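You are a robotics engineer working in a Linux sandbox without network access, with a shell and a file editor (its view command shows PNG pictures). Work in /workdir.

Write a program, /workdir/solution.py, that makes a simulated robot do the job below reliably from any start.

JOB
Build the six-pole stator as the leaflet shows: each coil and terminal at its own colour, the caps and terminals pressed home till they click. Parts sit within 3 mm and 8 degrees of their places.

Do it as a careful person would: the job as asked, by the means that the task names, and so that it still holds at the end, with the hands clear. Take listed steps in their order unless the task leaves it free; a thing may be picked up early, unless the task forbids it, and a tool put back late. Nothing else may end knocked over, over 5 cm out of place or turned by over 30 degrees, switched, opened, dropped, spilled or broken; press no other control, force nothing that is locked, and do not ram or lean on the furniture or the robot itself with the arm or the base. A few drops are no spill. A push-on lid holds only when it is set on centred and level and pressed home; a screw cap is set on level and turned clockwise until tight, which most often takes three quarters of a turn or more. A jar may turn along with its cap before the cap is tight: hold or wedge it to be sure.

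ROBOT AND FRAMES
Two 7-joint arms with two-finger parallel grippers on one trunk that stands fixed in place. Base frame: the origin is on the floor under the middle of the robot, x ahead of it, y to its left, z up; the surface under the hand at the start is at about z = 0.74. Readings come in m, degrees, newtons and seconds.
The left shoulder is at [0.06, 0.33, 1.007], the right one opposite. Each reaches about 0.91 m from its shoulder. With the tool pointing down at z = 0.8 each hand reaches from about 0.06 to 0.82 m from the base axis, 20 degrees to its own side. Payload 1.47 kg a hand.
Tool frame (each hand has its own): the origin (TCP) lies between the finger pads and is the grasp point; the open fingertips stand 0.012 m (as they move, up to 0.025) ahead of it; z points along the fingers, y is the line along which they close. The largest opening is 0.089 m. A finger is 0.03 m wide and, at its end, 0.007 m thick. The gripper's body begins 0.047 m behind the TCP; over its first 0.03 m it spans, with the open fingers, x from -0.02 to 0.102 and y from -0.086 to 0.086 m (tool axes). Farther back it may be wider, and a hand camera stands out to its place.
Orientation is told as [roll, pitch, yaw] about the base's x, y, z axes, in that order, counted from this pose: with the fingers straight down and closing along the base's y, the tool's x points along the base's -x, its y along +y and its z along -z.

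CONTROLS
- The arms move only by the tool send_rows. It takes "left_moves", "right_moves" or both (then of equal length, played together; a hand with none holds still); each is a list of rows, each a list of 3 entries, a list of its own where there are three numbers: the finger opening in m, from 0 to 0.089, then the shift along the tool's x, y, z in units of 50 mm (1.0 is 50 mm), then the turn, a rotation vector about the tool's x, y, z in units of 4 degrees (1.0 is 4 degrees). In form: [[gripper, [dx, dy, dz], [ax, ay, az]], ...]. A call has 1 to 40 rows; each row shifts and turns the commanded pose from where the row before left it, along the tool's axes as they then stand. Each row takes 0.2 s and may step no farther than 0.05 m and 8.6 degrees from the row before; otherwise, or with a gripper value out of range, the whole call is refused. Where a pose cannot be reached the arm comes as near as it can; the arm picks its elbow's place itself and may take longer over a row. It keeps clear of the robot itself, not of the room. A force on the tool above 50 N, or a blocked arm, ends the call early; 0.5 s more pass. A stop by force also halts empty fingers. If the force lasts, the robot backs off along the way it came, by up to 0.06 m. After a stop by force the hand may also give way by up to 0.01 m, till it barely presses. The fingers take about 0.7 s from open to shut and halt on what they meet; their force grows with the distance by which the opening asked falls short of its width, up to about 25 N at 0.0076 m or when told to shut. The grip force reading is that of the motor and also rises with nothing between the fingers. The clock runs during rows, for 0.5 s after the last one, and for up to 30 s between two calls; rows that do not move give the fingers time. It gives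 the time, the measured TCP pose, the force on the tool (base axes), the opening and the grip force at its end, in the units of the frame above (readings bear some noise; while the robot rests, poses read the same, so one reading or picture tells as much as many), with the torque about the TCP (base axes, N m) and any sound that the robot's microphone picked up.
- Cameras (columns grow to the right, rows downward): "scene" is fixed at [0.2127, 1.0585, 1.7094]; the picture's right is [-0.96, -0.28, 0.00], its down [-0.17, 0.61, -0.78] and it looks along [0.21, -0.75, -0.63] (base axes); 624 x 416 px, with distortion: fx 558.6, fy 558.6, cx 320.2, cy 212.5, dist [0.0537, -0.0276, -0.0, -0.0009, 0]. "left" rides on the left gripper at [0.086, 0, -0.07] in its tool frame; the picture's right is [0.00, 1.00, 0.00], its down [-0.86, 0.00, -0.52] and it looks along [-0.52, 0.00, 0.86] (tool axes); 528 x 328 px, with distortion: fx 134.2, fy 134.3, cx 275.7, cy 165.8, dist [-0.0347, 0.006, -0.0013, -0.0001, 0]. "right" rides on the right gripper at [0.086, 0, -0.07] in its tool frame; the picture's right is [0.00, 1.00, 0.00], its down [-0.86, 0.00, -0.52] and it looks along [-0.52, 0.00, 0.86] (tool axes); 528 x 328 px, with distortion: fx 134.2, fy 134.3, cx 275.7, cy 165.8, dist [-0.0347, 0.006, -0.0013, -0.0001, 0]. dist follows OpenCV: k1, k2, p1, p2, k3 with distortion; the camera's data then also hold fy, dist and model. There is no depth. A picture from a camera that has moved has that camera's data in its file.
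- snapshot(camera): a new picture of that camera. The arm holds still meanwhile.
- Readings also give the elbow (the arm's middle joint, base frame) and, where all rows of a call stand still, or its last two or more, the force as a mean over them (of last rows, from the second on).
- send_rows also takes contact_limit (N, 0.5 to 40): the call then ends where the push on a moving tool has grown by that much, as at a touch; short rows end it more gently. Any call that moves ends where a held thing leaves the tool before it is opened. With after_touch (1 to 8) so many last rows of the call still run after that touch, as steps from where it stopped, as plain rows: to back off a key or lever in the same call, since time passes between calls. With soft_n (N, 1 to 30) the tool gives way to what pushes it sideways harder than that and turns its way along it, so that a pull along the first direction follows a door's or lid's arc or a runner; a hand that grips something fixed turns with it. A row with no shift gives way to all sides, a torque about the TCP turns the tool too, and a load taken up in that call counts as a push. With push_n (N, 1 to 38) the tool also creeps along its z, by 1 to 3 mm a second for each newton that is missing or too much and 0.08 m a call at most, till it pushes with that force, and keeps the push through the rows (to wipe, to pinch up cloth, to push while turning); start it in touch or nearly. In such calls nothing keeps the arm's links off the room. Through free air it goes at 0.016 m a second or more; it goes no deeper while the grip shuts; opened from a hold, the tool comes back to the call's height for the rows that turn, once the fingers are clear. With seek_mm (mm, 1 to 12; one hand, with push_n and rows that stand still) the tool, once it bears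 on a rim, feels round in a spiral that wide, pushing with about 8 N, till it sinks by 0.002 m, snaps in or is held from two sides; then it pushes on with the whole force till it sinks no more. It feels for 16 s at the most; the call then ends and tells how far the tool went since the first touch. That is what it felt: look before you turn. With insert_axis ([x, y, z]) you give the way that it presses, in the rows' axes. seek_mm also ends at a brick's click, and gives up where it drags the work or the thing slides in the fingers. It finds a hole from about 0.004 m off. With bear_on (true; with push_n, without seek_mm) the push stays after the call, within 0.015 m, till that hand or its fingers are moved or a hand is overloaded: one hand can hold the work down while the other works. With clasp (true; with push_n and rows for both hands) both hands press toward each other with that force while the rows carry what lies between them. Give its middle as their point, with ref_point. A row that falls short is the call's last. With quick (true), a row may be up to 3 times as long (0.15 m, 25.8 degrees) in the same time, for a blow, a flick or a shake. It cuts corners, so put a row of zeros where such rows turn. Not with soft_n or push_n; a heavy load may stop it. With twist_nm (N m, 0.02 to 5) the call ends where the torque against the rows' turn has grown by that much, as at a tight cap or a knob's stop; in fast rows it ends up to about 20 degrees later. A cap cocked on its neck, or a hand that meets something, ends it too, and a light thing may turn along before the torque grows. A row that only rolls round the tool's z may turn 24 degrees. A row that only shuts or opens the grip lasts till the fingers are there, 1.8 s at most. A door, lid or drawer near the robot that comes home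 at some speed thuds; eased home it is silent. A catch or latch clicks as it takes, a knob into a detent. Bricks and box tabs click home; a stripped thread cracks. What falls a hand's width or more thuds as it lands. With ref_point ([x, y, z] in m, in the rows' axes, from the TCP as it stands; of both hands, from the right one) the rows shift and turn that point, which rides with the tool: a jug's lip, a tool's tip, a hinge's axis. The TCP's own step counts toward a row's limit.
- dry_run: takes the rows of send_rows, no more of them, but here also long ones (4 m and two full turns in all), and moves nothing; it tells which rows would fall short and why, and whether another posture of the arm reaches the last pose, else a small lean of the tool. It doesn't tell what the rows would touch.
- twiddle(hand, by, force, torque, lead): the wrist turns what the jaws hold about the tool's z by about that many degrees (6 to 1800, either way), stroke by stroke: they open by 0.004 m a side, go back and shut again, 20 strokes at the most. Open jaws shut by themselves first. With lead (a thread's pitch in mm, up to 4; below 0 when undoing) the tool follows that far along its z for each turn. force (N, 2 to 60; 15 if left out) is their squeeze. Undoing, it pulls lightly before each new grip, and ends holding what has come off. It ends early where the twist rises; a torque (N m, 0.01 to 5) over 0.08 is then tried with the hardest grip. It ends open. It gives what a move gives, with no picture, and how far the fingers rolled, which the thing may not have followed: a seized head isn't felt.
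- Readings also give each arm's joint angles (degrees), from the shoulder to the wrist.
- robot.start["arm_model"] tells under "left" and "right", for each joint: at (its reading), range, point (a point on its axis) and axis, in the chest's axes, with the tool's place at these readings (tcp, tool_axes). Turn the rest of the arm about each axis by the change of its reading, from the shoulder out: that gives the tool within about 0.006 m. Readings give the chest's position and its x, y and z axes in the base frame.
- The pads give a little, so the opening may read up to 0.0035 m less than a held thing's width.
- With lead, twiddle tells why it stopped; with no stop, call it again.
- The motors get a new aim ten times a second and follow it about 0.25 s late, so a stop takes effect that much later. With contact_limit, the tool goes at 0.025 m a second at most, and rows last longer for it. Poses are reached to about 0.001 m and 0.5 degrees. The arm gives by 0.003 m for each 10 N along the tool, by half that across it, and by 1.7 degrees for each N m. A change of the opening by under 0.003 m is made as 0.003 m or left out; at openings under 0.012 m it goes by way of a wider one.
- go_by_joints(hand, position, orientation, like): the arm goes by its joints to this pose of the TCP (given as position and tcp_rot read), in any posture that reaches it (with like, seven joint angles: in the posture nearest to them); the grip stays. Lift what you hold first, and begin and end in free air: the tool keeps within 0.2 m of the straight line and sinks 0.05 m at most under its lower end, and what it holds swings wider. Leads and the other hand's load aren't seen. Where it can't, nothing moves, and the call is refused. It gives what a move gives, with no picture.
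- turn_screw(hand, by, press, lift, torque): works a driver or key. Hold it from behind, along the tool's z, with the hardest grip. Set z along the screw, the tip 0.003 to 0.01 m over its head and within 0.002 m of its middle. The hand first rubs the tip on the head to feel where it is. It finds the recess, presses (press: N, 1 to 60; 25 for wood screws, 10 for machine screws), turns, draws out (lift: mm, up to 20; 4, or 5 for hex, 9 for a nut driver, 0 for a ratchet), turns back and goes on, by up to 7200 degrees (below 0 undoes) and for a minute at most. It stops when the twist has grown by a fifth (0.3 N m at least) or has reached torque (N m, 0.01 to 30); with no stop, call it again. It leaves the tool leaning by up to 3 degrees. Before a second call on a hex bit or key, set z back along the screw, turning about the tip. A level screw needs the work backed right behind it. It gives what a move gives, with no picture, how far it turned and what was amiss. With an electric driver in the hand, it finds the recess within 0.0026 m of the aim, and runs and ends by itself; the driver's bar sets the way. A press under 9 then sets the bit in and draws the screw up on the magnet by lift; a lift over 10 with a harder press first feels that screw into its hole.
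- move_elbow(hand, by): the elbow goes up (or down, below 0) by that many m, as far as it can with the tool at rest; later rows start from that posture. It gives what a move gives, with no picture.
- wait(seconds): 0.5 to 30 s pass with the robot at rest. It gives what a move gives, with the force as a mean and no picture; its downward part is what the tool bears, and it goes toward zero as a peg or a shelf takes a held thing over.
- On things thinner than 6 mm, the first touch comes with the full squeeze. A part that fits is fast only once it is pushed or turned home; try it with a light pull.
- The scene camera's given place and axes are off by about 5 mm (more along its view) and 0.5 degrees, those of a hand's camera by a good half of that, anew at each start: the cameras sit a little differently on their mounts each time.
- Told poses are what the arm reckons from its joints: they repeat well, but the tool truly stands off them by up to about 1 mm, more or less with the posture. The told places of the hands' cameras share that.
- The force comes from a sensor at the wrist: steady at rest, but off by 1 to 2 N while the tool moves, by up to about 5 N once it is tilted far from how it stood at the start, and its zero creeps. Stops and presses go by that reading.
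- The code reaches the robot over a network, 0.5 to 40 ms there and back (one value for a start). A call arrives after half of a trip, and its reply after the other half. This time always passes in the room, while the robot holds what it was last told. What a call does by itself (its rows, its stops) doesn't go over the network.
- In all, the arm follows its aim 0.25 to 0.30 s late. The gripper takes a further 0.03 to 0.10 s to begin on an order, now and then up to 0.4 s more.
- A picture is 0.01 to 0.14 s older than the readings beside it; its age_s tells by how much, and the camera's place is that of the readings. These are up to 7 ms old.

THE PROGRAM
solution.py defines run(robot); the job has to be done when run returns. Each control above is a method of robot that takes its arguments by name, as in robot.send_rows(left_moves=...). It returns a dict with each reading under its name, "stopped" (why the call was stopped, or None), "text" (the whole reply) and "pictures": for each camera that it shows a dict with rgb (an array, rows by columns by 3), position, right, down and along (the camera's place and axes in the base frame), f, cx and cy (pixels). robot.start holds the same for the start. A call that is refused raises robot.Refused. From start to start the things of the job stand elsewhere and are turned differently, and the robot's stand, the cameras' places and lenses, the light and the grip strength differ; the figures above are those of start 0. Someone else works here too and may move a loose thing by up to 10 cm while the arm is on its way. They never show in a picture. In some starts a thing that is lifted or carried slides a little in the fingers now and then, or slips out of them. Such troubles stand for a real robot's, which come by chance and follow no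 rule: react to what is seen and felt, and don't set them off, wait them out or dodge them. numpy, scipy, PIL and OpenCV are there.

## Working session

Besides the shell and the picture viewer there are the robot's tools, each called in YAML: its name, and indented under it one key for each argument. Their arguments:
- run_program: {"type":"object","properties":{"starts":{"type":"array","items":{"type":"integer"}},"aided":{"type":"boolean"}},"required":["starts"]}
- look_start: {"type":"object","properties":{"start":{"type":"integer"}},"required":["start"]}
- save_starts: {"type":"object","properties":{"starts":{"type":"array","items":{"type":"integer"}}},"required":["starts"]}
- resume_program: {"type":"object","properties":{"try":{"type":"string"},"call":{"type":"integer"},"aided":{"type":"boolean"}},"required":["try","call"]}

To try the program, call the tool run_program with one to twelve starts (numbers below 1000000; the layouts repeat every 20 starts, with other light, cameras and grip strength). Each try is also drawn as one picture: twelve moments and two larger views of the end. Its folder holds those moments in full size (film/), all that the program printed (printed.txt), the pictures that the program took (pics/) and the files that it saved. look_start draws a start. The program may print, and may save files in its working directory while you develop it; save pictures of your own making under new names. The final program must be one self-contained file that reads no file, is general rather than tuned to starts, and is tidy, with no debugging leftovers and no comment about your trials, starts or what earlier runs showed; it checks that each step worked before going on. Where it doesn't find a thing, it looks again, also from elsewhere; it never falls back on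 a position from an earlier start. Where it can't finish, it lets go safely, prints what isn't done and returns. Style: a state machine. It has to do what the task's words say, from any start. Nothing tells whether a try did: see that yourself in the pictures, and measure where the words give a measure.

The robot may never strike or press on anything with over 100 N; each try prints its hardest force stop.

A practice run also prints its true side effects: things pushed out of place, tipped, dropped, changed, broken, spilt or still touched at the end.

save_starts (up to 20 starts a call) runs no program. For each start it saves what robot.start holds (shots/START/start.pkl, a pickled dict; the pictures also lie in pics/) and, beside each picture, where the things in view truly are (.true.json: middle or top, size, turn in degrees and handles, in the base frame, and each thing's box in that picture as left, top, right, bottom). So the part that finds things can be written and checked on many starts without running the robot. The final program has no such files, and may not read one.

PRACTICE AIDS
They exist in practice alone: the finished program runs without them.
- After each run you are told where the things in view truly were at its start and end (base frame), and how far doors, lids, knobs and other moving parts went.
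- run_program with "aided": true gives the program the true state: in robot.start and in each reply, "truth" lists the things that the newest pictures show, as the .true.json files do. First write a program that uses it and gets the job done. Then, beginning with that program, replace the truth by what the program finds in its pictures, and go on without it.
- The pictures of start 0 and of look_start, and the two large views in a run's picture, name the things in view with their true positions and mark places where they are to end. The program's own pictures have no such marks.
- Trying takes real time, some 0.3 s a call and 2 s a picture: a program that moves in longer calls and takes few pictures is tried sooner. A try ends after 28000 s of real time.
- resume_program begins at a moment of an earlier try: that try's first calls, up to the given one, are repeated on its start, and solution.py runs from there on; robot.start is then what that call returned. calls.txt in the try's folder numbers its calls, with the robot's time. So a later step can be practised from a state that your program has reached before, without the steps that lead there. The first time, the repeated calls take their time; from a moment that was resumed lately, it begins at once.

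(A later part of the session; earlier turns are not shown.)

View /tmp/m0.png

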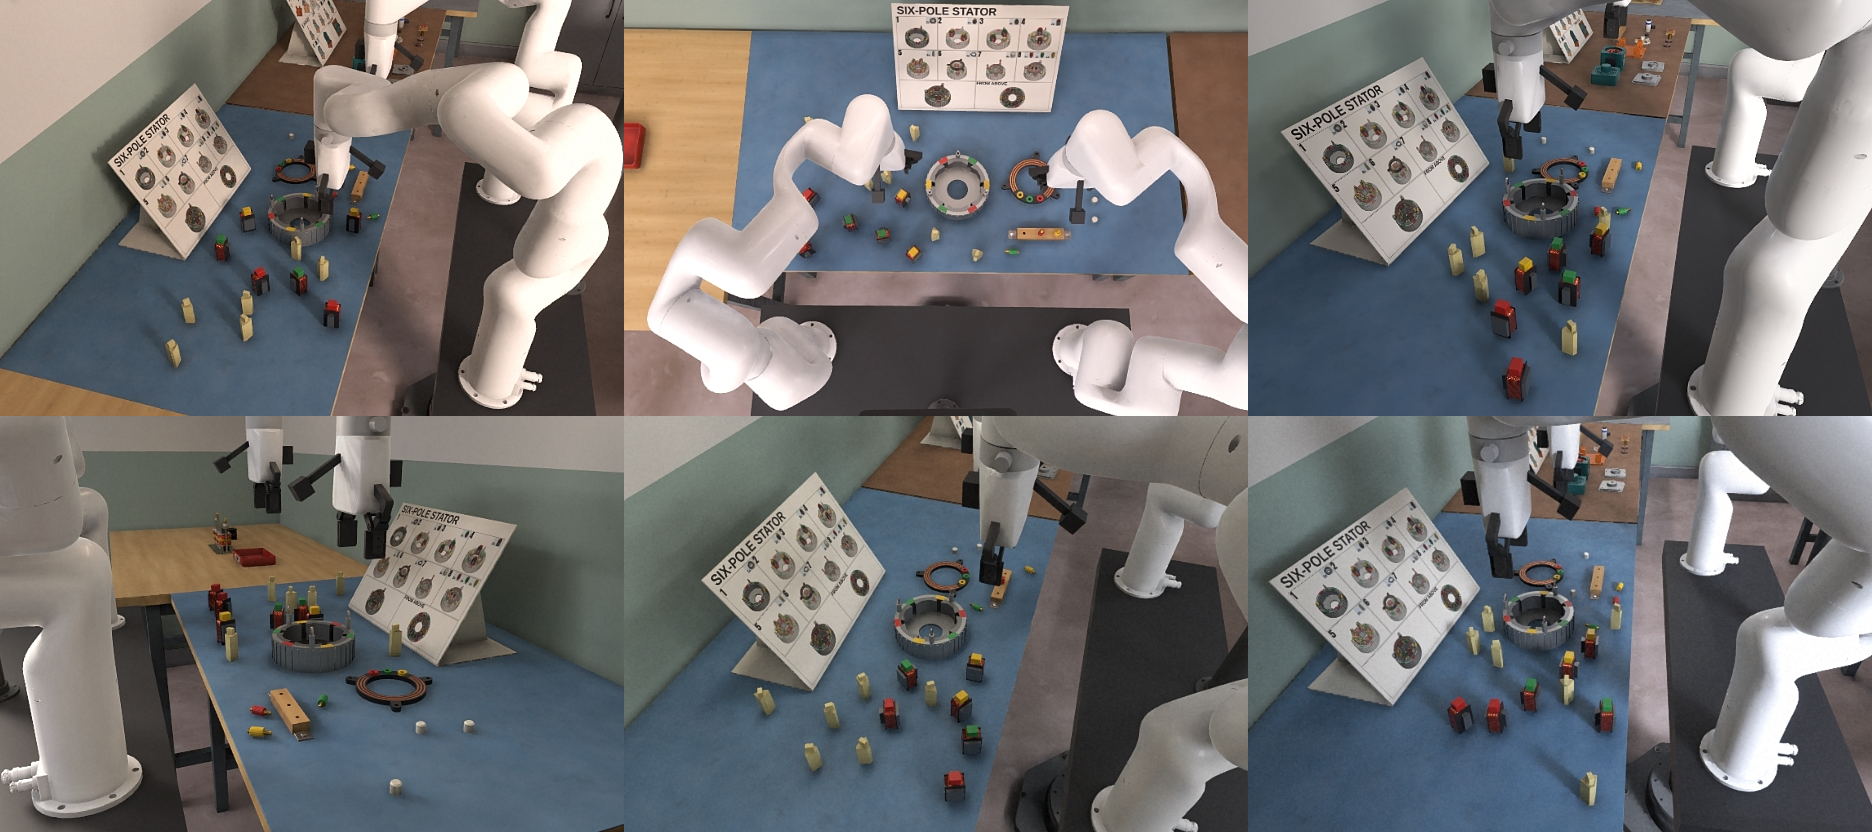

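View /tmp/m6.png

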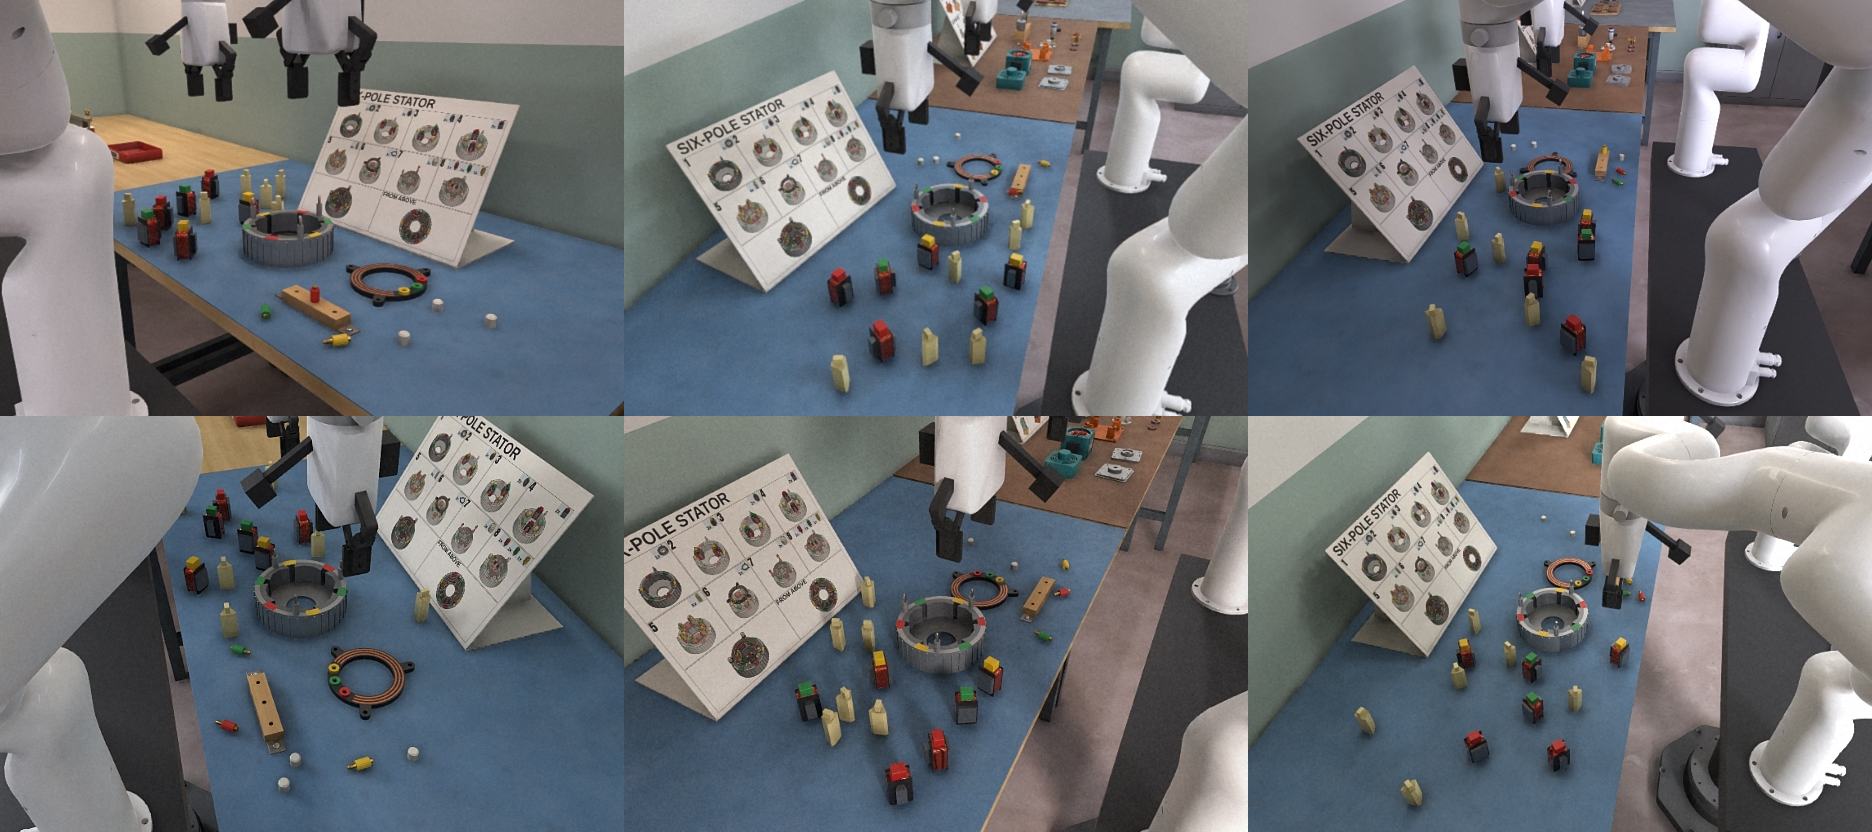

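View /tmp/m12.png

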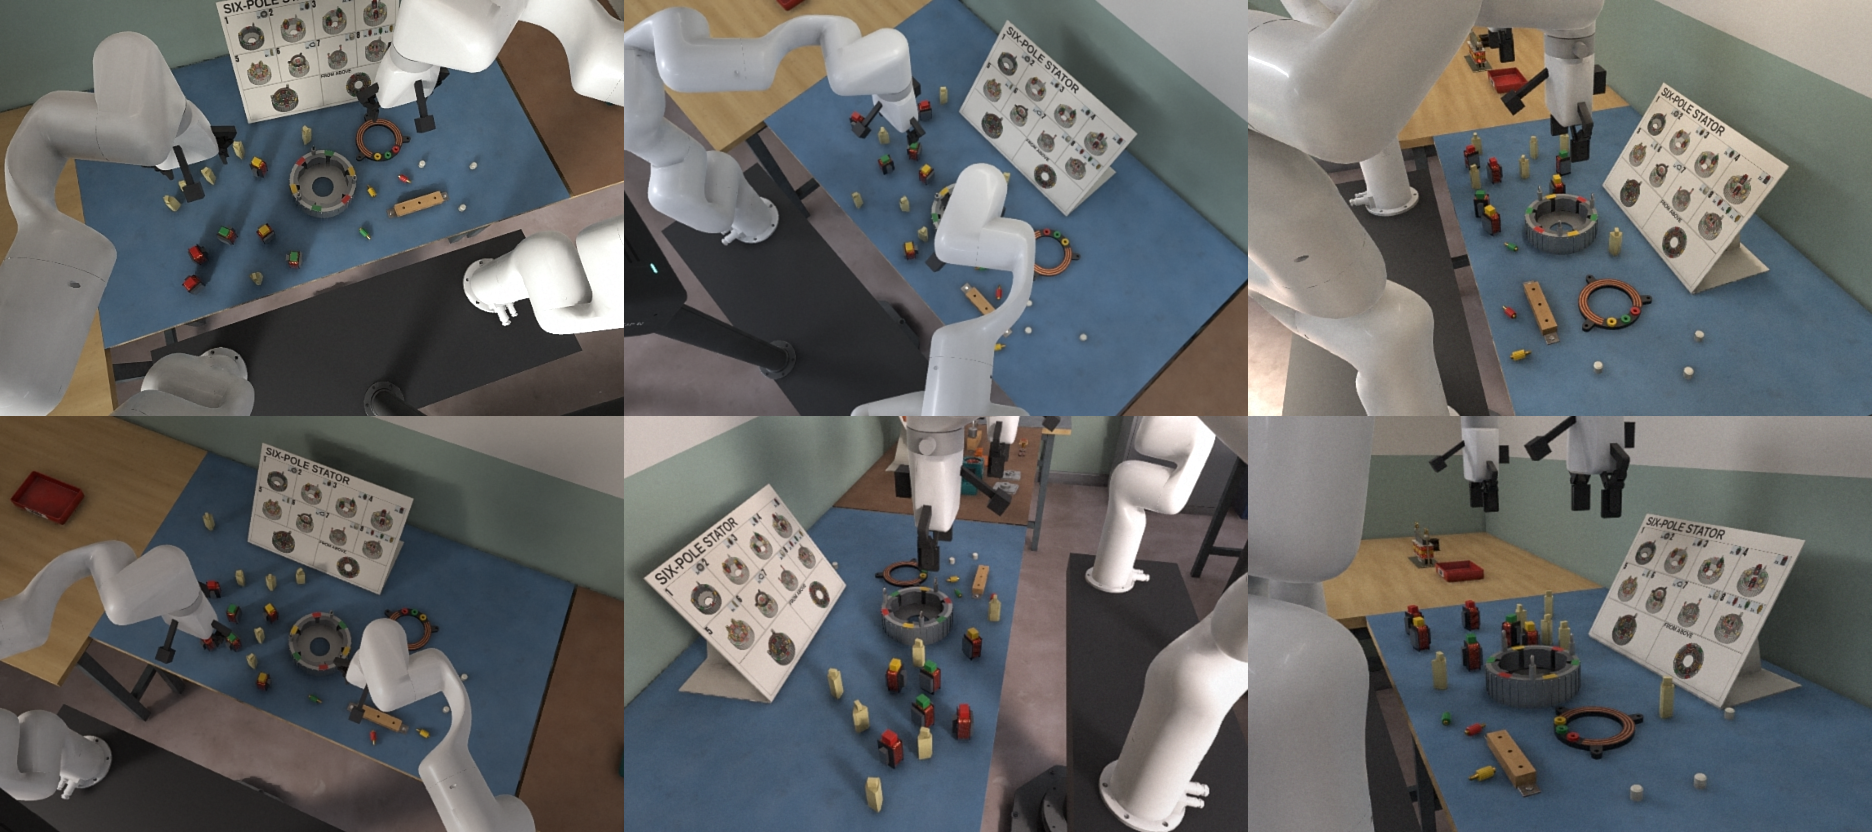

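```bash
cd /workdir; cat > /tmp/t.py <<'E'
import json,glob,pickle
names={}
for s in range(20):
    seen={}
    for c in ['scene','left','right']:
        for t in json.load(open(f'shots/{s}/pics/000_{c}.true.json'))['things']:
            key=(t['name'],tuple(t.get('centre',t.get('top',[]))))
            seen[key]=t
    d=pickle.load(open(f'shots/{s}/start.pkl','rb'))
    print('START',s,len(seen),d['left_position'],d['right_position'],d['chest position'],d['chest axes'][0],[ (c,d['pictures'][c]['f'],d['pictures'][c]['rgb'].shape) for c in d['pictures']])
    for k,t in sorted(seen.items()):
        names.setdefault(k[0],[]).append(t)
        if 'coil' in k[0] or 'wedge' in k[0] or 'cap' in k[0]: continue
        print('   ',{a:b for a,b in t.items() if a!='box'})
import numpy as np
for n,l in names.items():
    c=np.array([t['centre'] for t in l]); print(n,len(l),c.min(0),c.max(0),set(tuple(t['size']) for t in l),set(t['tilt'] for t in l))
E
python3 /tmp/t.py
```

```text
START 0 16 [0.4402, 0.1419, 0.996] [0.4159, -0.2034, 1.0775] [0.0001, 0.0001, 1.0071] [1.0, -0.0002, 0.0] [('scene', 558.6, (416, 624, 3)), ('right', 134.2, (328, 528, 3)), ('left', 134.2, (328, 528, 3))]
    {'name': 'black connection ring', 'centre': [0.645, -0.268, 0.747], 'size': [0.157, 0.144, 0.014], 'yaw': 73.0, 'tilt': 0, 'foot_top_z': [0.74, 0.754]}
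START 1 16 [0.4432, 0.1337, 1.012] [0.3899, -0.2485, 1.07] [-0.0002, -0.0, 1.007] [1.0, -0.0002, 0.0] [('scene', 558.6, (416, 624, 3)), ('right', 134.2, (328, 528, 3)), ('left', 134.2, (328, 528, 3))]
    {'name': 'black connection ring', 'centre': [0.506, -0.232, 0.747], 'size': [0.157, 0.144, 0.014], 'yaw': -100.0, 'tilt': 0, 'foot_top_z': [0.74, 0.754]}
START 2 16 [0.451, 0.1034, 1.0077] [0.369, -0.2788, 1.0969] [0.0002, 0.0, 1.0068] [1.0, -0.0002, 0.0] [('scene', 478.5, (416, 624, 3)), ('right', 134.2, (328, 528, 3)), ('left', 134.2, (328, 528, 3))]
    {'name': 'black connection ring', 'centre': [0.482, -0.223, 0.747], 'size': [0.157, 0.144, 0.014], 'yaw': -75.0, 'tilt': 0, 'foot_top_z': [0.74, 0.754]}
    {'name': 'yellow phase terminal', 'centre': [0.29, -0.303, 0.747], 'size': [0.014, 0.014, 0.037], 'yaw': -82.0, 'tilt': 90, 'foot_top_z': [0.74, 0.754]}
START 3 16 [0.4347, 0.1595, 1.0241] [0.4623, -0.2549, 1.0095] [-0.0003, 0.0001, 1.0071] [1.0, -0.0002, 0.0] [('scene', 531.4, (416, 624, 3)), ('right', 134.2, (328, 528, 3)), ('left', 134.2, (328, 528, 3))]
    {'name': 'black connection ring', 'centre': [0.542, -0.229, 0.747], 'size': [0.157, 0.144, 0.014], 'yaw': 159.0, 'tilt': 0, 'foot_top_z': [0.74, 0.754]}
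START 4 16 [0.3518, 0.1711, 1.105] [0.4433, -0.1333, 1.0381] [0.0001, 0.0, 1.007] [1.0, 0.0, 0.0] [('scene', 449.1, (416, 624, 3)), ('right', 134.2, (328, 528, 3)), ('left', 134.2, (328, 528, 3))]
    {'name': 'black connection ring', 'centre': [0.561, -0.19, 0.747], 'size': [0.157, 0.144, 0.014], 'yaw': -81.0, 'tilt': 0, 'foot_top_z': [0.74, 0.754]}
START 5 16 [0.4574, 0.2434, 1.0675] [0.4343, -0.1603, 1.0228] [0.0, -0.0001, 1.007] [1.0, -0.0002, 0.0] [('scene', 444.2, (416, 624, 3)), ('right', 134.2, (328, 528, 3)), ('left', 134.2, (328, 528, 3))]
    {'name': 'black connection ring', 'centre': [0.52, -0.213, 0.747], 'size': [0.157, 0.144, 0.014], 'yaw': -85.0, 'tilt': 0, 'foot_top_z': [0.74, 0.754]}
    {'name': 'yellow phase terminal', 'centre': [0.289, -0.171, 0.747], 'size': [0.014, 0.014, 0.037], 'yaw': 78.0, 'tilt': 90, 'foot_top_z': [0.74, 0.754]}
START 6 16 [0.4582, 0.0655, 1.0221] [0.402, -0.3079, 1.0562] [0.0, -0.0002, 1.0069] [1.0, -0.0002, 0.0] [('scene', 558.6, (416, 624, 3)), ('right', 134.2, (328, 528, 3)), ('left', 134.2, (328, 528, 3))]
    {'name': 'black connection ring', 'centre': [0.55, -0.29, 0.747], 'size': [0.157, 0.144, 0.014], 'yaw': 9.0, 'tilt': 0, 'foot_top_z': [0.74, 0.754]}
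START 7 16 [0.4159, 0.2032, 1.0739] [0.4138, -0.2074, 1.0833] [-0.0001, 0.0, 1.007] [1.0, -0.0002, 0.0] [('scene', 495.3, (416, 624, 3)), ('right', 134.2, (328, 528, 3)), ('left', 134.2, (328, 528, 3))]
    {'name': 'black connection ring', 'centre': [0.427, -0.276, 0.747], 'size': [0.157, 0.144, 0.014], 'yaw': -86.0, 'tilt': 0, 'foot_top_z': [0.74, 0.754]}
START 8 16 [0.4229, 0.187, 1.0449] [0.4217, -0.1912, 1.0461] [0.0001, 0.0, 1.007] [1.0, -0.0002, 0.0] [('scene', 451.9, (416, 624, 3)), ('right', 134.2, (328, 528, 3)), ('left', 134.2, (328, 528, 3))]
    {'name': 'black connection ring', 'centre': [0.44, -0.266, 0.747], 'size': [0.157, 0.144, 0.014], 'yaw': -180.0, 'tilt': 0, 'foot_top_z': [0.74, 0.754]}
START 9 16 [0.4341, 0.1605, 0.9976] [0.4052, -0.2237, 1.0397] [-0.0, -0.0, 1.0071] [1.0, -0.0002, 0.0] [('scene', 546.5, (416, 624, 3)), ('right', 134.2, (328, 528, 3)), ('left', 134.2, (328, 528, 3))]
    {'name': 'black connection ring', 'centre': [0.481, -0.182, 0.747], 'size': [0.157, 0.144, 0.014], 'yaw': -90.0, 'tilt': 0, 'foot_top_z': [0.74, 0.754]}
START 10 16 [0.412, 0.2108, 1.0847] [0.415, -0.2047, 1.0824] [0.0001, -0.0001, 1.0069] [1.0, -0.0002, 0.0] [('scene', 528.6, (416, 624, 3)), ('right', 134.2, (328, 528, 3)), ('left', 134.2, (328, 528, 3))]
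    {'name': 'black connection ring', 'centre': [0.523, -0.102, 0.747], 'size': [0.157, 0.144, 0.014], 'yaw': -2.0, 'tilt': 0, 'foot_top_z': [0.74, 0.754]}
START 11 16 [0.4121, 0.2109, 1.0263] [0.3841, -0.0786, 1.098] [-0.0001, 0.0001, 1.007] [1.0, -0.0002, 0.0] [('scene', 475.7, (416, 624, 3)), ('right', 134.2, (328, 528, 3)), ('left', 134.2, (328, 528, 3))]
    {'name': 'black connection ring', 'centre': [0.586, -0.13, 0.747], 'size': [0.157, 0.144, 0.014], 'yaw': -111.0, 'tilt': 0, 'foot_top_z': [0.74, 0.754]}
START 12 16 [0.4124, 0.2103, 1.0683] [0.4264, -0.18, 1.0373] [-0.0001, 0.0, 1.0068] [1.0, -0.0002, 0.0] [('scene', 413.1, (416, 624, 3)), ('right', 134.2, (328, 528, 3)), ('left', 134.2, (328, 528, 3))]
    {'name': 'black connection ring', 'centre': [0.513, -0.214, 0.747], 'size': [0.157, 0.144, 0.014], 'yaw': -85.0, 'tilt': 0, 'foot_top_z': [0.74, 0.754]}
START 13 16 [0.4359, 0.1561, 1.0329] [0.353, -0.1696, 1.1045] [-0.0, -0.0001, 1.0069] [1.0, 0.0, 0.0] [('scene', 558.6, (416, 624, 3)), ('right', 134.2, (328, 528, 3)), ('left', 134.2, (328, 528, 3))]
    {'name': 'black connection ring', 'centre': [0.557, -0.245, 0.747], 'size': [0.157, 0.144, 0.014], 'yaw': 108.0, 'tilt': 0, 'foot_top_z': [0.74, 0.754]}
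START 14 16 [0.3619, 0.2889, 1.1034] [0.3843, -0.0773, 1.0584] [-0.0001, 0.0001, 1.007] [1.0, -0.0002, 0.0] [('scene', 469.8, (416, 624, 3)), ('right', 134.2, (328, 528, 3)), ('left', 134.2, (328, 528, 3))]
    {'name': 'black connection ring', 'centre': [0.431, -0.167, 0.747], 'size': [0.157, 0.144, 0.014], 'yaw': 9.0, 'tilt': 0, 'foot_top_z': [0.74, 0.754]}
START 15 16 [0.3754, 0.1126, 1.0996] [0.4328, -0.2545, 1.0181] [0.0001, -0.0, 1.007] [1.0, -0.0002, 0.0] [('scene', 558.6, (416, 624, 3)), ('right', 134.2, (328, 528, 3)), ('left', 134.2, (328, 528, 3))]
    {'name': 'black connection ring', 'centre': [0.704, -0.285, 0.747], 'size': [0.157, 0.144, 0.014], 'yaw': 93.0, 'tilt': 0, 'foot_top_z': [0.74, 0.754]}
START 16 16 [0.4263, 0.1817, 1.0637] [0.368, -0.1341, 1.0961] [-0.0, 0.0002, 1.0069] [1.0, -0.0002, 0.0] [('scene', 452.3, (416, 624, 3)), ('right', 134.2, (328, 528, 3)), ('left', 134.2, (328, 528, 3))]
    {'name': 'black connection ring', 'centre': [0.618, -0.232, 0.747], 'size': [0.157, 0.144, 0.014], 'yaw': -71.0, 'tilt': 0, 'foot_top_z': [0.74, 0.754]}
START 17 16 [0.4437, 0.4465, 1.032] [0.4893, 0.0247, 1.0656] [0.0001, 0.0001, 1.0069] [1.0, -0.0002, 0.0] [('scene', 555.7, (416, 624, 3)), ('right', 134.2, (328, 528, 3)), ('left', 134.2, (328, 528, 3))]
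    {'name': 'black connection ring', 'centre': [0.457, -0.064, 0.747], 'size': [0.157, 0.144, 0.014], 'yaw': -93.0, 'tilt': 0, 'foot_top_z': [0.74, 0.754]}
START 18 16 [0.4092, 0.2166, 1.0718] [0.3827, -0.0841, 1.0575] [0.0001, 0.0001, 1.0072] [1.0, 0.0, 0.0] [('scene', 464.5, (416, 624, 3)), ('right', 134.2, (328, 528, 3)), ('left', 134.2, (328, 528, 3))]
    {'name': 'black connection ring', 'centre': [0.535, -0.135, 0.747], 'size': [0.157, 0.144, 0.014], 'yaw': -58.0, 'tilt': 0, 'foot_top_z': [0.74, 0.754]}
START 19 16 [0.4208, 0.1922, 1.0086] [0.3653, -0.1424, 1.097] [0.0001, 0.0001, 1.0072] [1.0, -0.0002, 0.0] [('scene', 472.6, (416, 624, 3)), ('right', 134.2, (328, 528, 3)), ('left', 134.2, (328, 528, 3))]
    {'name': 'black connection ring', 'centre': [0.564, -0.14, 0.747], 'size': [0.157, 0.144, 0.014], 'yaw': -11.0, 'tilt': 0, 'foot_top_z': [0.74, 0.754]}
black connection ring 20 [ 0.427 -0.29   0.747] [ 0.704 -0.064  0.747] {(0.157, 0.144, 0.014)} {0}
cream pole wedge 120 [ 0.239 -0.195  0.774] [0.843 0.541 0.774] {(0.02, 0.027, 0.068)} {0}
green-topped pole coil 40 [0.256 0.092 0.774] [0.719 0.345 0.774] {(0.037, 0.034, 0.068)} {0}
red-topped pole coil 40 [0.273 0.178 0.774] [0.62  0.506 0.774] {(0.037, 0.034, 0.068)} {0}
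white push cap 58 [ 0.25  -0.483  0.747] [ 0.812 -0.119  0.747] {(0.015, 0.015, 0.015)} {0}
yellow-topped pole coil 40 [ 0.246 -0.053  0.774] [0.724 0.407 0.774] {(0.037, 0.034, 0.068)} {0}
yellow phase terminal 2 [ 0.289 -0.303  0.747] [ 0.29  -0.171  0.747] {(0.014, 0.014, 0.037)} {90}
```

look_start:
  start: 1

```text
time: 0.0
left_position: [0.4432, 0.1337, 1.012]
left_tcp_rot: [0.0, 0.0, 0.0]
left_contact_force: [0.2, 0.2, 0.0]
left_wrist_torque: [-0.02, 0.03, 0.0]
left_width: 0.0888
left_finger_force: 0.1
left_joint angles: [41.1, -9.2, -13.1, 119.2, -2.2, 69.7, -151.0]
left_elbow: [0.071, 0.3369, 1.304]
right_position: [0.3899, -0.2485, 1.07]
right_tcp_rot: [-0.1, 0.0, 0.1]
right_contact_force: [-0.1, 0.3, -0.1]
right_wrist_torque: [-0.04, -0.02, 0.0]
right_width: 0.0888
right_finger_force: 0.1
right_joint angles: [74.3, -41.0, -41.9, 124.1, -26.1, 88.9, -139.4]
right_elbow: [0.0499, -0.4961, 1.2538]
chest position: [-0.0002, -0.0, 1.007]
chest axes: [[1.0, -0.0002, 0.0], [0.0002, 1.0, 0.0], [0.0, 0.0, 1.0]]
pictures: runs/002_start1/pics/000_scene.png, runs/002_start1/pics/000_right.png, runs/002_start1/pics/000_left.png
```

View /workdir/runs/002_start1/pics/000_scene.png

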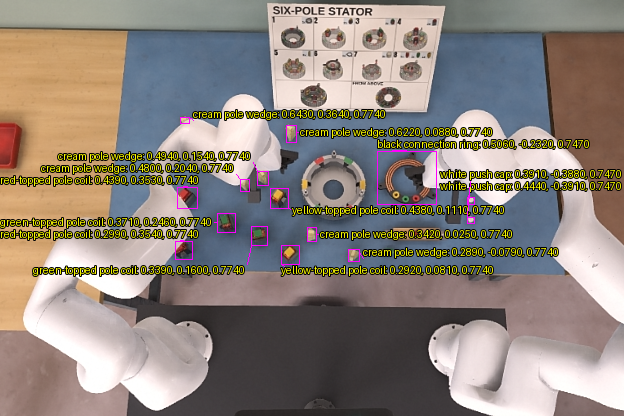

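```bash
cd /workdir; python3 -c "
from PIL import Image
im=Image.open('shots/6/pics/000_scene.png'); 
im.crop((220,80,530,360)).resize((310*5,280*5),Image.BICUBIC).save('/tmp/b.png')
im=Image.open('shots/1/pics/000_scene.png'); 
im.crop((255,0,485,270)).resize((230*5,270*5),Image.BICUBIC).save('/tmp/a.png')"
python3 - <<'E'
import json
for s in range(20):
    print(s,json.load(open(f'/workdir/shots/{s}/pics/000_left.json')), json.load(open(f'/workdir/shots/{s}/pics/000_right.json'))['cx'])
E
```

```text
0 {'position': [0.3537, 0.1428, 1.0668], 'right': [0.0008, 1.0, 0.0013], 'down': [0.8562, -0.0014, 0.5166], 'along': [0.5166, 0.0007, -0.8562], 'f': 134.2, 'cx': 275.7, 'cy': 165.8, 'fy': 134.3, 'dist': [-0.0347, 0.006, -0.0013, -0.0001, 0], 'model': 'radial', 'age_s': 0.085} 275.7
1 {'position': [0.3563, 0.1346, 1.0822], 'right': [0.0011, 1.0, -0.0004], 'down': [0.8556, -0.0008, 0.5176], 'along': [0.5176, -0.0009, -0.8556], 'f': 134.2, 'cx': 275.7, 'cy': 165.8, 'fy': 134.3, 'dist': [-0.0347, 0.006, -0.0013, -0.0001, 0], 'model': 'radial', 'age_s': 0.036} 275.7
2 {'position': [0.3657, 0.1031, 1.0781], 'right': [0.0013, 1.0, -0.0013], 'down': [0.8565, -0.0005, 0.5162], 'along': [0.5162, -0.0017, -0.8565], 'f': 134.2, 'cx': 275.7, 'cy': 165.8, 'fy': 134.3, 'dist': [-0.0347, 0.006, -0.0013, -0.0001, 0], 'model': 'radial', 'age_s': 0.107} 275.7
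3 {'position': [0.3475, 0.1599, 1.0946], 'right': [0.0004, 1.0, 0.0007], 'down': [0.8559, -0.0007, 0.517], 'along': [0.517, 0.0004, -0.8559], 'f': 134.2, 'cx': 275.7, 'cy': 165.8, 'fy': 134.3, 'dist': [-0.0347, 0.006, -0.0013, -0.0001, 0], 'model': 'radial', 'age_s': 0.045} 275.7
4 {'position': [0.266, 0.1718, 1.1753], 'right': [-0.0006, 1.0, 0.0004], 'down': [0.8569, 0.0003, 0.5155], 'along': [0.5155, 0.0006, -0.8569], 'f': 134.2, 'cx': 275.7, 'cy': 165.8, 'fy': 134.3, 'dist': [-0.0347, 0.006, -0.0013, -0.0001, 0], 'model': 'radial', 'age_s': 0.038} 275.7
5 {'position': [0.3719, 0.2435, 1.1375], 'right': [-0.0003, 1.0, 0.002], 'down': [0.856, -0.0007, 0.517], 'along': [0.517, 0.0018, -0.856], 'f': 134.2, 'cx': 275.7, 'cy': 165.8, 'fy': 134.3, 'dist': [-0.0347, 0.006, -0.0013, -0.0001, 0], 'model': 'radial', 'age_s': 0.116} 275.7
6 {'position': [0.3725, 0.0661, 1.092], 'right': [0.0013, 1.0, 0.0002], 'down': [0.8555, -0.0012, 0.5177], 'along': [0.5177, -0.0004, -0.8555], 'f': 134.2, 'cx': 275.7, 'cy': 165.8, 'fy': 134.3, 'dist': [-0.0347, 0.006, -0.0013, -0.0001, 0], 'model': 'radial', 'age_s': 0.101} 275.7
7 {'position': [0.3298, 0.2023, 1.1444], 'right': [0.0, 1.0, -0.0006], 'down': [0.8561, 0.0002, 0.5169], 'along': [0.5169, -0.0006, -0.8561], 'f': 134.2, 'cx': 275.7, 'cy': 165.8, 'fy': 134.3, 'dist': [-0.0347, 0.006, -0.0013, -0.0001, 0], 'model': 'radial', 'age_s': 0.03} 275.7
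8 {'position': [0.3375, 0.1874, 1.1153], 'right': [-0.0007, 1.0, 0.0007], 'down': [0.8562, 0.0002, 0.5166], 'along': [0.5166, 0.0009, -0.8562], 'f': 134.2, 'cx': 275.7, 'cy': 165.8, 'fy': 134.3, 'dist': [-0.0347, 0.006, -0.0013, -0.0001, 0], 'model': 'radial', 'age_s': 0.091} 275.7
9 {'position': [0.3472, 0.1606, 1.0681], 'right': [0.0017, 1.0, -0.0007], 'down': [0.8562, -0.0011, 0.5167], 'along': [0.5167, -0.0015, -0.8562], 'f': 134.2, 'cx': 275.7, 'cy': 165.8, 'fy': 134.3, 'dist': [-0.0347, 0.006, -0.0013, -0.0001, 0], 'model': 'radial', 'age_s': 0.024} 275.7
10 {'position': [0.3263, 0.2101, 1.1551], 'right': [0.002, 1.0, -0.0004], 'down': [0.8558, -0.0014, 0.5174], 'along': [0.5174, -0.0014, -0.8558], 'f': 134.2, 'cx': 275.7, 'cy': 165.8, 'fy': 134.3, 'dist': [-0.0347, 0.006, -0.0013, -0.0001, 0], 'model': 'radial', 'age_s': 0.021} 275.7
11 {'position': [0.3257, 0.2099, 1.0961], 'right': [0.0003, 1.0, 0.0011], 'down': [0.8522, -0.0009, 0.5233], 'along': [0.5233, 0.0007, -0.8522], 'f': 134.2, 'cx': 275.7, 'cy': 165.8, 'fy': 134.3, 'dist': [-0.0347, 0.006, -0.0013, -0.0001, 0], 'model': 'radial', 'age_s': 0.04} 275.7
12 {'position': [0.3259, 0.2105, 1.1388], 'right': [-0.0004, 1.0, 0.0009], 'down': [0.8567, -0.0001, 0.5158], 'along': [0.5158, 0.0009, -0.8567], 'f': 134.2, 'cx': 275.7, 'cy': 165.8, 'fy': 134.3, 'dist': [-0.0347, 0.006, -0.0013, -0.0001, 0], 'model': 'radial', 'age_s': 0.04} 275.7
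13 {'position': [0.3498, 0.1564, 1.103], 'right': [0.0003, 1.0, -0.0002], 'down': [0.855, -0.0002, 0.5185], 'along': [0.5185, -0.0003, -0.855], 'f': 134.2, 'cx': 275.7, 'cy': 165.8, 'fy': 134.3, 'dist': [-0.0347, 0.006, -0.0013, -0.0001, 0], 'model': 'radial', 'age_s': 0.091} 275.7
14 {'position': [0.2754, 0.2898, 1.1737], 'right': [0.0002, 1.0, -0.0023], 'down': [0.8557, 0.001, 0.5176], 'along': [0.5176, -0.0021, -0.8557], 'f': 134.2, 'cx': 275.7, 'cy': 165.8, 'fy': 134.3, 'dist': [-0.0347, 0.006, -0.0013, -0.0001, 0], 'model': 'radial', 'age_s': 0.033} 275.7
15 {'position': [0.2895, 0.1132, 1.1697], 'right': [-0.0007, 1.0, 0.0003], 'down': [0.8555, 0.0005, 0.5178], 'along': [0.5178, 0.0007, -0.8555], 'f': 134.2, 'cx': 275.7, 'cy': 165.8, 'fy': 134.3, 'dist': [-0.0347, 0.006, -0.0013, -0.0001, 0], 'model': 'radial', 'age_s': 0.035} 275.7
16 {'position': [0.3396, 0.1825, 1.1341], 'right': [-0.0021, 1.0, 0.0003], 'down': [0.8554, 0.0018, 0.5179], 'along': [0.5179, 0.0014, -0.8554], 'f': 134.2, 'cx': 275.7, 'cy': 165.8, 'fy': 134.3, 'dist': [-0.0347, 0.006, -0.0013, -0.0001, 0], 'model': 'radial', 'age_s': 0.102} 275.7
17 {'position': [0.3571, 0.4457, 1.1023], 'right': [-0.0011, 1.0, -0.0004], 'down': [0.8563, 0.0011, 0.5166], 'along': [0.5166, 0.0003, -0.8563], 'f': 134.2, 'cx': 275.7, 'cy': 165.8, 'fy': 134.3, 'dist': [-0.0347, 0.006, -0.0013, -0.0001, 0], 'model': 'radial', 'age_s': 0.119} 275.7
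18 {'position': [0.3221, 0.2169, 1.1421], 'right': [-0.0003, 1.0, 0.0012], 'down': [0.8552, -0.0003, 0.5184], 'along': [0.5184, 0.0011, -0.8552], 'f': 134.2, 'cx': 275.7, 'cy': 165.8, 'fy': 134.3, 'dist': [-0.0347, 0.006, -0.0013, -0.0001, 0], 'model': 'radial', 'age_s': 0.023} 275.7
19 {'position': [0.3352, 0.1922, 1.0791], 'right': [0.0001, 1.0, -0.0003], 'down': [0.8571, 0.0001, 0.5152], 'along': [0.5152, -0.0004, -0.8571], 'f': 134.2, 'cx': 275.7, 'cy': 165.8, 'fy': 134.3, 'dist': [-0.0347, 0.006, -0.0013, -0.0001, 0], 'model': 'radial', 'age_s': 0.032} 275.7
```

View /tmp/a.png

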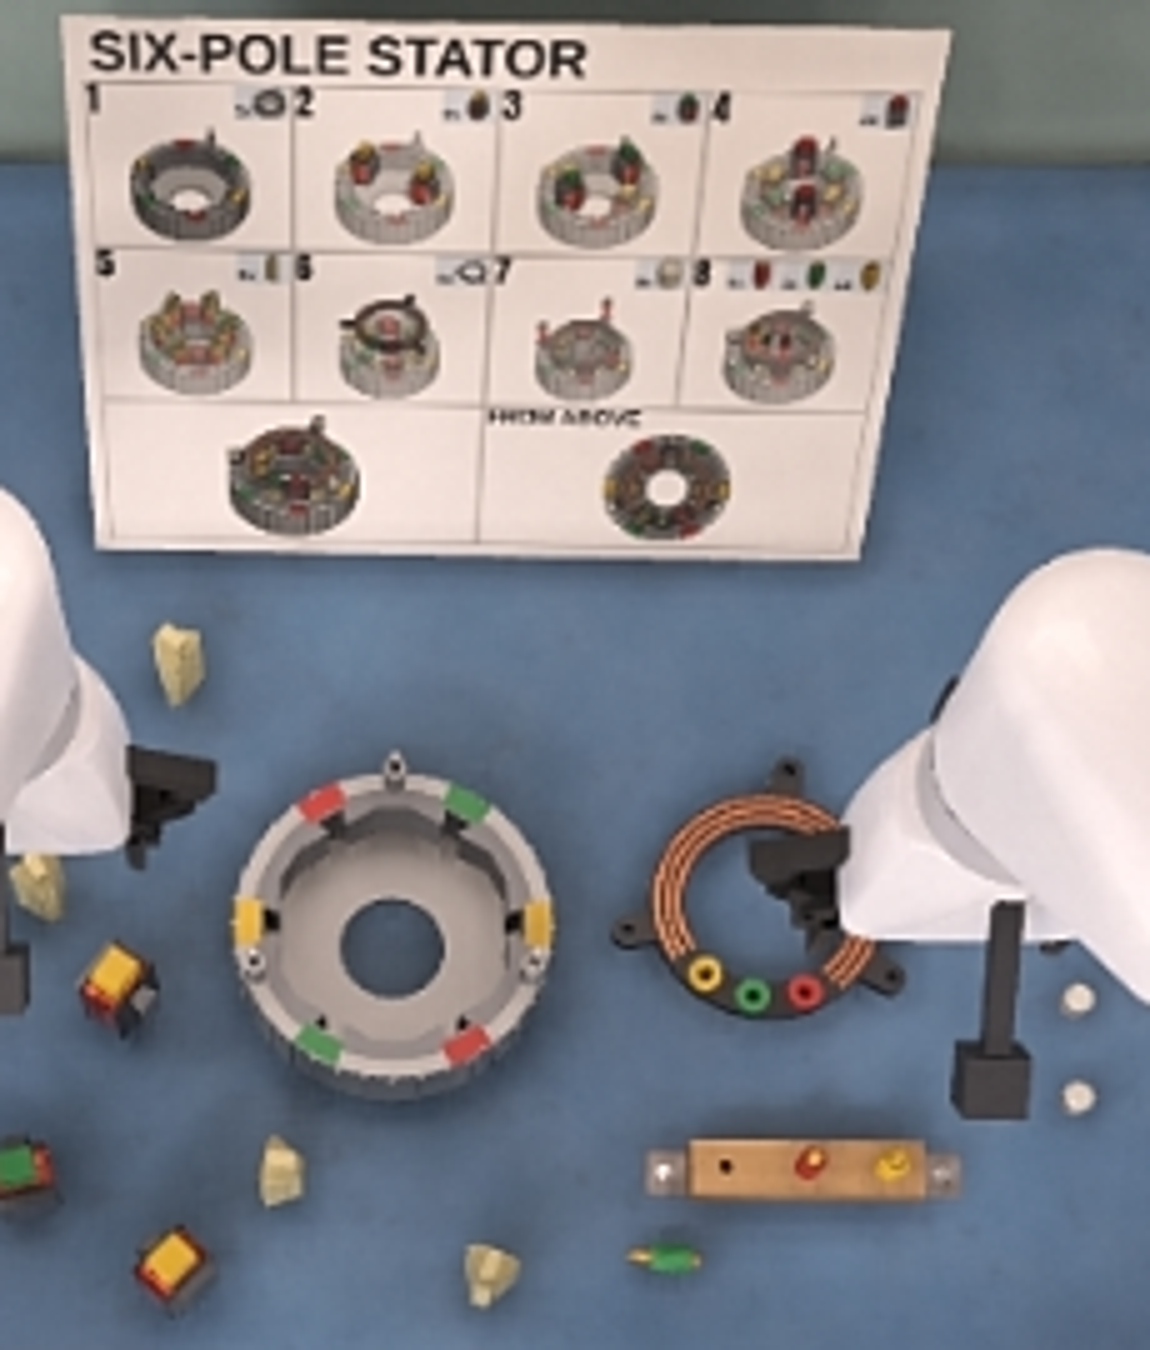

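```bash
mkdir -p /workdir/dev && cd /workdir && cat > dev/base.py <<'E'
import numpy as np, pickle, time
from scipy.spatial.transform import Rotation as Rot
R0=np.diag([-1.,1.,-1.])
def rpy2R(r): return Rot.from_euler('xyz',r,degrees=True).as_matrix()@R0
def R2rpy(R): return Rot.from_matrix(R@R0.T).as_euler('xyz',degrees=True)
class X:
    def __init__(s,robot):
        s.r=robot; s.last=robot.start; s.n=0; s.shots=[]
        s.grip={'left':0.089,'right':0.089}
    def pose(s,h):
        return np.array(s.last[h+'_position']),rpy2R(s.last[h+'_tcp_rot'])
    def rows(s,h,p,R,step=0.04,ang=7.5,grip=None):
        p0,Ra=s.pose(h)
        if grip is not None: s.grip[h]=grip
        rv=Rot.from_matrix(Ra.T@R).as_rotvec()
        n=int(max(1,np.ceil(np.linalg.norm(p-p0)/step),np.ceil(np.degrees(np.linalg.norm(rv))/ang)))
        out=[]
        for i in range(n):
            Ri=Ra@Rot.from_rotvec(rv*i/n).as_matrix()
            out.append([s.grip[h],list(Ri.T@(p-p0)/n/0.05),list(np.degrees(rv)/n/4)])
        return out
    def go(s,h,p,rpy=None,R=None,step=0.04,ang=7.5,grip=None,verbose=False,**kw):
        if R is None: R=rpy2R(rpy)
        rows=s.rows(h,np.array(p,float),R,step,ang,grip)
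        for i in range(0,len(rows),40):
            t=time.time()
            s.last=s.r.send_rows(**{h+'_moves':rows[i:i+40]},**kw)
        L=s.last
        print(h,'goal',np.round(p,4),'at',L[h+'_position'],L[h+'_tcp_rot'],'F',L[h+'_contact_force'],'w',L[h+'_width'],L['stopped'],'t',L['time'],list(L.get('pictures',{})))
        if verbose: print(L['text'])
        return L
    def snap(s,cam,tag=''):
        r=s.r.snapshot(camera=cam)
        s.shots.append(dict(tag=tag,cam=cam,pic=r['pictures'][cam],truth=r.get('truth'),last={k:v for k,v in s.last.items() if k not in('pictures','truth')}))
        return r
    def save(s):
        pickle.dump(s.shots,open('shots.pkl','wb'))
E
cat > dev/e1.py <<'E'
def run(robot):
    x=X(robot)
    print(robot.start.keys())
    x.go('right',[0.40,-0.35,1.0],[0,0,0],verbose=True)
    r=x.snap('scene'); print(r['text'],r.keys(), r.get('truth'))
    x.go('left',[0.43,0.0,0.95],[0,0,0])
    r=x.snap('left','h'); print(r['text'],r.get('truth'))
    x.go('left',[0.47,0.0,0.86],[0,0,0])
    r=x.snap('left','h'); print(r.get('truth'))
    x.go('left',[0.55,0.0,1.0],[0,-20,0])
    r=x.snap('left','l')
    for y in (0.1,-0.1):
      for xx,z in ((0.74,0.99),(0.70,0.92)):
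        x.go('left',[xx,y,z],[0,-15,0])
        r=x.snap('left','l')
      x.go('left',[0.62,y,1.0],[0,-15,0])
    x.go('left',[0.4,0.3,1.0],[0,0,0])
    x.go('right',[0.50,-0.23,0.83],[0,0,0]); r=x.snap('right');print(r.get('truth'))
    x.go('right',[0.33,-0.2,0.85],[0,0,0]); r=x.snap('right');print(r.get('truth'))
    x.go('right',[0.41,-0.39,0.80],[0,0,0]); r=x.snap('right');print(r.get('truth'))
    x.save()
E
cat dev/base.py dev/e1.py > solution.py
```

```text
(no output)
```

run_program:
  starts: [1]
  aided: true

```text
start 1: the program ran to its end; ended at 25 s after 25 calls; force stops 0; side effects: none; picture: runs/003_start1/film.png
truly, at the start (base frame, m): yellow-topped pole coil middle [0.292, 0.081, 0.774], turned 46.0 degrees; green-topped pole coil middle [0.371, 0.246, 0.774], turned 108.0 degrees; red-topped pole coil middle [0.299, 0.354, 0.774], turned -151.0 degrees; yellow-topped pole coil middle [0.438, 0.111, 0.774], turned -124.0 degrees; green-topped pole coil middle [0.339, 0.16, 0.774], turned 13.0 degrees; red-topped pole coil middle [0.439, 0.353, 0.774], turned 53.0 degrees; cream pole wedge middle [0.48, 0.204, 0.774], turned 137.0 degrees; cream pole wedge middle [0.289, -0.079, 0.774], turned -19.0 degrees; cream pole wedge middle [0.342, 0.025, 0.774], turned 80.0 degrees; cream pole wedge middle [0.643, 0.364, 0.774], turned 112.0 degrees; cream pole wedge middle [0.494, 0.154, 0.774], turned 27.0 degrees; cream pole wedge middle [0.622, 0.088, 0.774], turned -127.0 degrees; black connection ring middle [0.506, -0.232, 0.747], turned -100.0 degrees; white push cap middle [0.444, -0.391, 0.747], turned 79.0 degrees; white push cap middle [0.391, -0.388, 0.747], turned 162.0 degrees; white push cap middle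 [0.522, -0.358, 0.747], turned -175.0 degrees
truly, at the end (base frame, m): yellow-topped pole coil middle [0.292, 0.081, 0.774], turned 46.0 degrees; green-topped pole coil middle [0.371, 0.246, 0.774], turned 108.0 degrees; red-topped pole coil middle [0.299, 0.354, 0.774], turned -151.0 degrees; yellow-topped pole coil middle [0.438, 0.111, 0.774], turned -124.0 degrees; green-topped pole coil middle [0.339, 0.16, 0.774], turned 13.0 degrees; red-topped pole coil middle [0.439, 0.353, 0.774], turned 53.0 degrees; cream pole wedge middle [0.48, 0.204, 0.774], turned 137.0 degrees; cream pole wedge middle [0.289, -0.079, 0.774], turned -19.0 degrees; cream pole wedge middle [0.342, 0.025, 0.774], turned 80.0 degrees; cream pole wedge middle [0.643, 0.364, 0.774], turned 112.0 degrees; cream pole wedge middle [0.494, 0.154, 0.774], turned 27.0 degrees; cream pole wedge middle [0.622, 0.088, 0.774], turned -127.0 degrees; black connection ring middle [0.506, -0.232, 0.747], turned -100.0 degrees; white push cap middle [0.444, -0.391, 0.747], turned 79.0 degrees; white push cap middle [0.391, -0.388, 0.747], turned 162.0 degrees; white push cap middle [0.522, -0.358, 0.747], turned -175.0 degrees
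 -0.39  0.8 ] at [0.4107, -0.3904, 0.7989] [0.0, 0.3, 0.3] F [0.3, -0.1, 0.1] w 0.0888 None t 25.0 []
[{'name': 'yellow-topped pole coil', 'centre': [0.292, 0.081, 0.774], 'size': [0.037, 0.034, 0.068], 'yaw': 46.0, 'tilt': 0, 'foot_top_z': [0.74, 0.808]}, {'name': 'green-topped pole coil', 'centre': [0.371, 0.246, 0.774], 'size': [0.037, 0.034, 0.068], 'yaw': 108.0, 'tilt': 0, 'foot_top_z': [0.74, 0.808]}, {'name': 'red-topped pole coil', 'centre': [0.299, 0.354, 0.774], 'size': [0.037, 0.034, 0.068], 'yaw': -151.0, 'tilt': 0, 'foot_top_z': [0.74, 0.808]}, {'name': 'yellow-topped pole coil', 'centre': [0.438, 0.111, 0.774], 'size': [0.037, 0.034, 0.068], 'yaw': -124.0, 'tilt': 0, 'foot_top_z': [0.74, 0.808]}, {'name': 'green-topped pole coil', 'centre': [0.339, 0.16, 0.774], 'size': [0.037, 0.034, 0.068], 'yaw': 13.0, 'tilt': 0, 'foot_top_z': [0.74, 0.808]}, {'name': 'red-topped pole coil', 'centre': [0.439, 0.353, 0.774], 'size': [0.037, 0.034, 0.068], 'yaw': 53.0, 'tilt': 0, 'foot_top_z': [0.74, 0.808]}, {'name': 'cream pole wedge', 'centre': [0.48, 0.204, 0.774], 'size': [0.02, 0.027, 0.068], 'yaw': 137.0, 'tilt': 0, 'foot_top_z': [0.74, 0.807]}, {'name': 'cream pole wedge', 'centre': [0.289, -0.079, 0.774], 'size': [0.02, 0.027, 0.068], 'yaw': -19.0, 'tilt': 0, 'foot_top_z': [0.74, 0.807]}, {'name': 'cream pole wedge', 'centre': [0.342, 0.025, 0.774], 'size': [0.02, 0.027, 0.068], 'yaw': 80.0, 'tilt': 0, 'foot_top_z': [0.74, 0.807]}, {'name': 'cream pole wedge', 'centre': [0.643, 0.364, 0.774], 'size': [0.02, 0.027, 0.068], 'yaw': 112.0, 'tilt': 0, 'foot_top_z': [0.74, 0.807]}, {'name': 'cream pole wedge', 'centre': [0.494, 0.154, 0.774], 'size': [0.02, 0.027, 0.068], 'yaw': 27.0, 'tilt': 0, 'foot_top_z': [0.74, 0.807]}, {'name': 'cream pole wedge', 'centre': [0.622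, 0.088, 0.774], 'size': [0.02, 0.027, 0.068], 'yaw': -127.0, 'tilt': 0, 'foot_top_z': [0.74, 0.807]}, {'name': 'black connection ring', 'centre': [0.506, -0.232, 0.747], 'size': [0.157, 0.144, 0.014], 'yaw': -100.0, 'tilt': 0, 'foot_top_z': [0.74, 0.754]}, {'name': 'white push cap', 'centre': [0.444, -0.391, 0.747], 'size': [0.015, 0.015, 0.015], 'yaw': 79.0, 'tilt': 0, 'foot_top_z': [0.74, 0.755]}, {'name': 'white push cap', 'centre': [0.391, -0.388, 0.747], 'size': [0.015, 0.015, 0.015], 'yaw': 162.0, 'tilt': 0, 'foot_top_z': [0.74, 0.755]}, {'name': 'white push cap', 'centre': [0.522, -0.358, 0.747], 'size': [0.015, 0.015, 0.015], 'yaw': -175.0, 'tilt': 0, 'foot_top_z': [0.74, 0.755]}]
```

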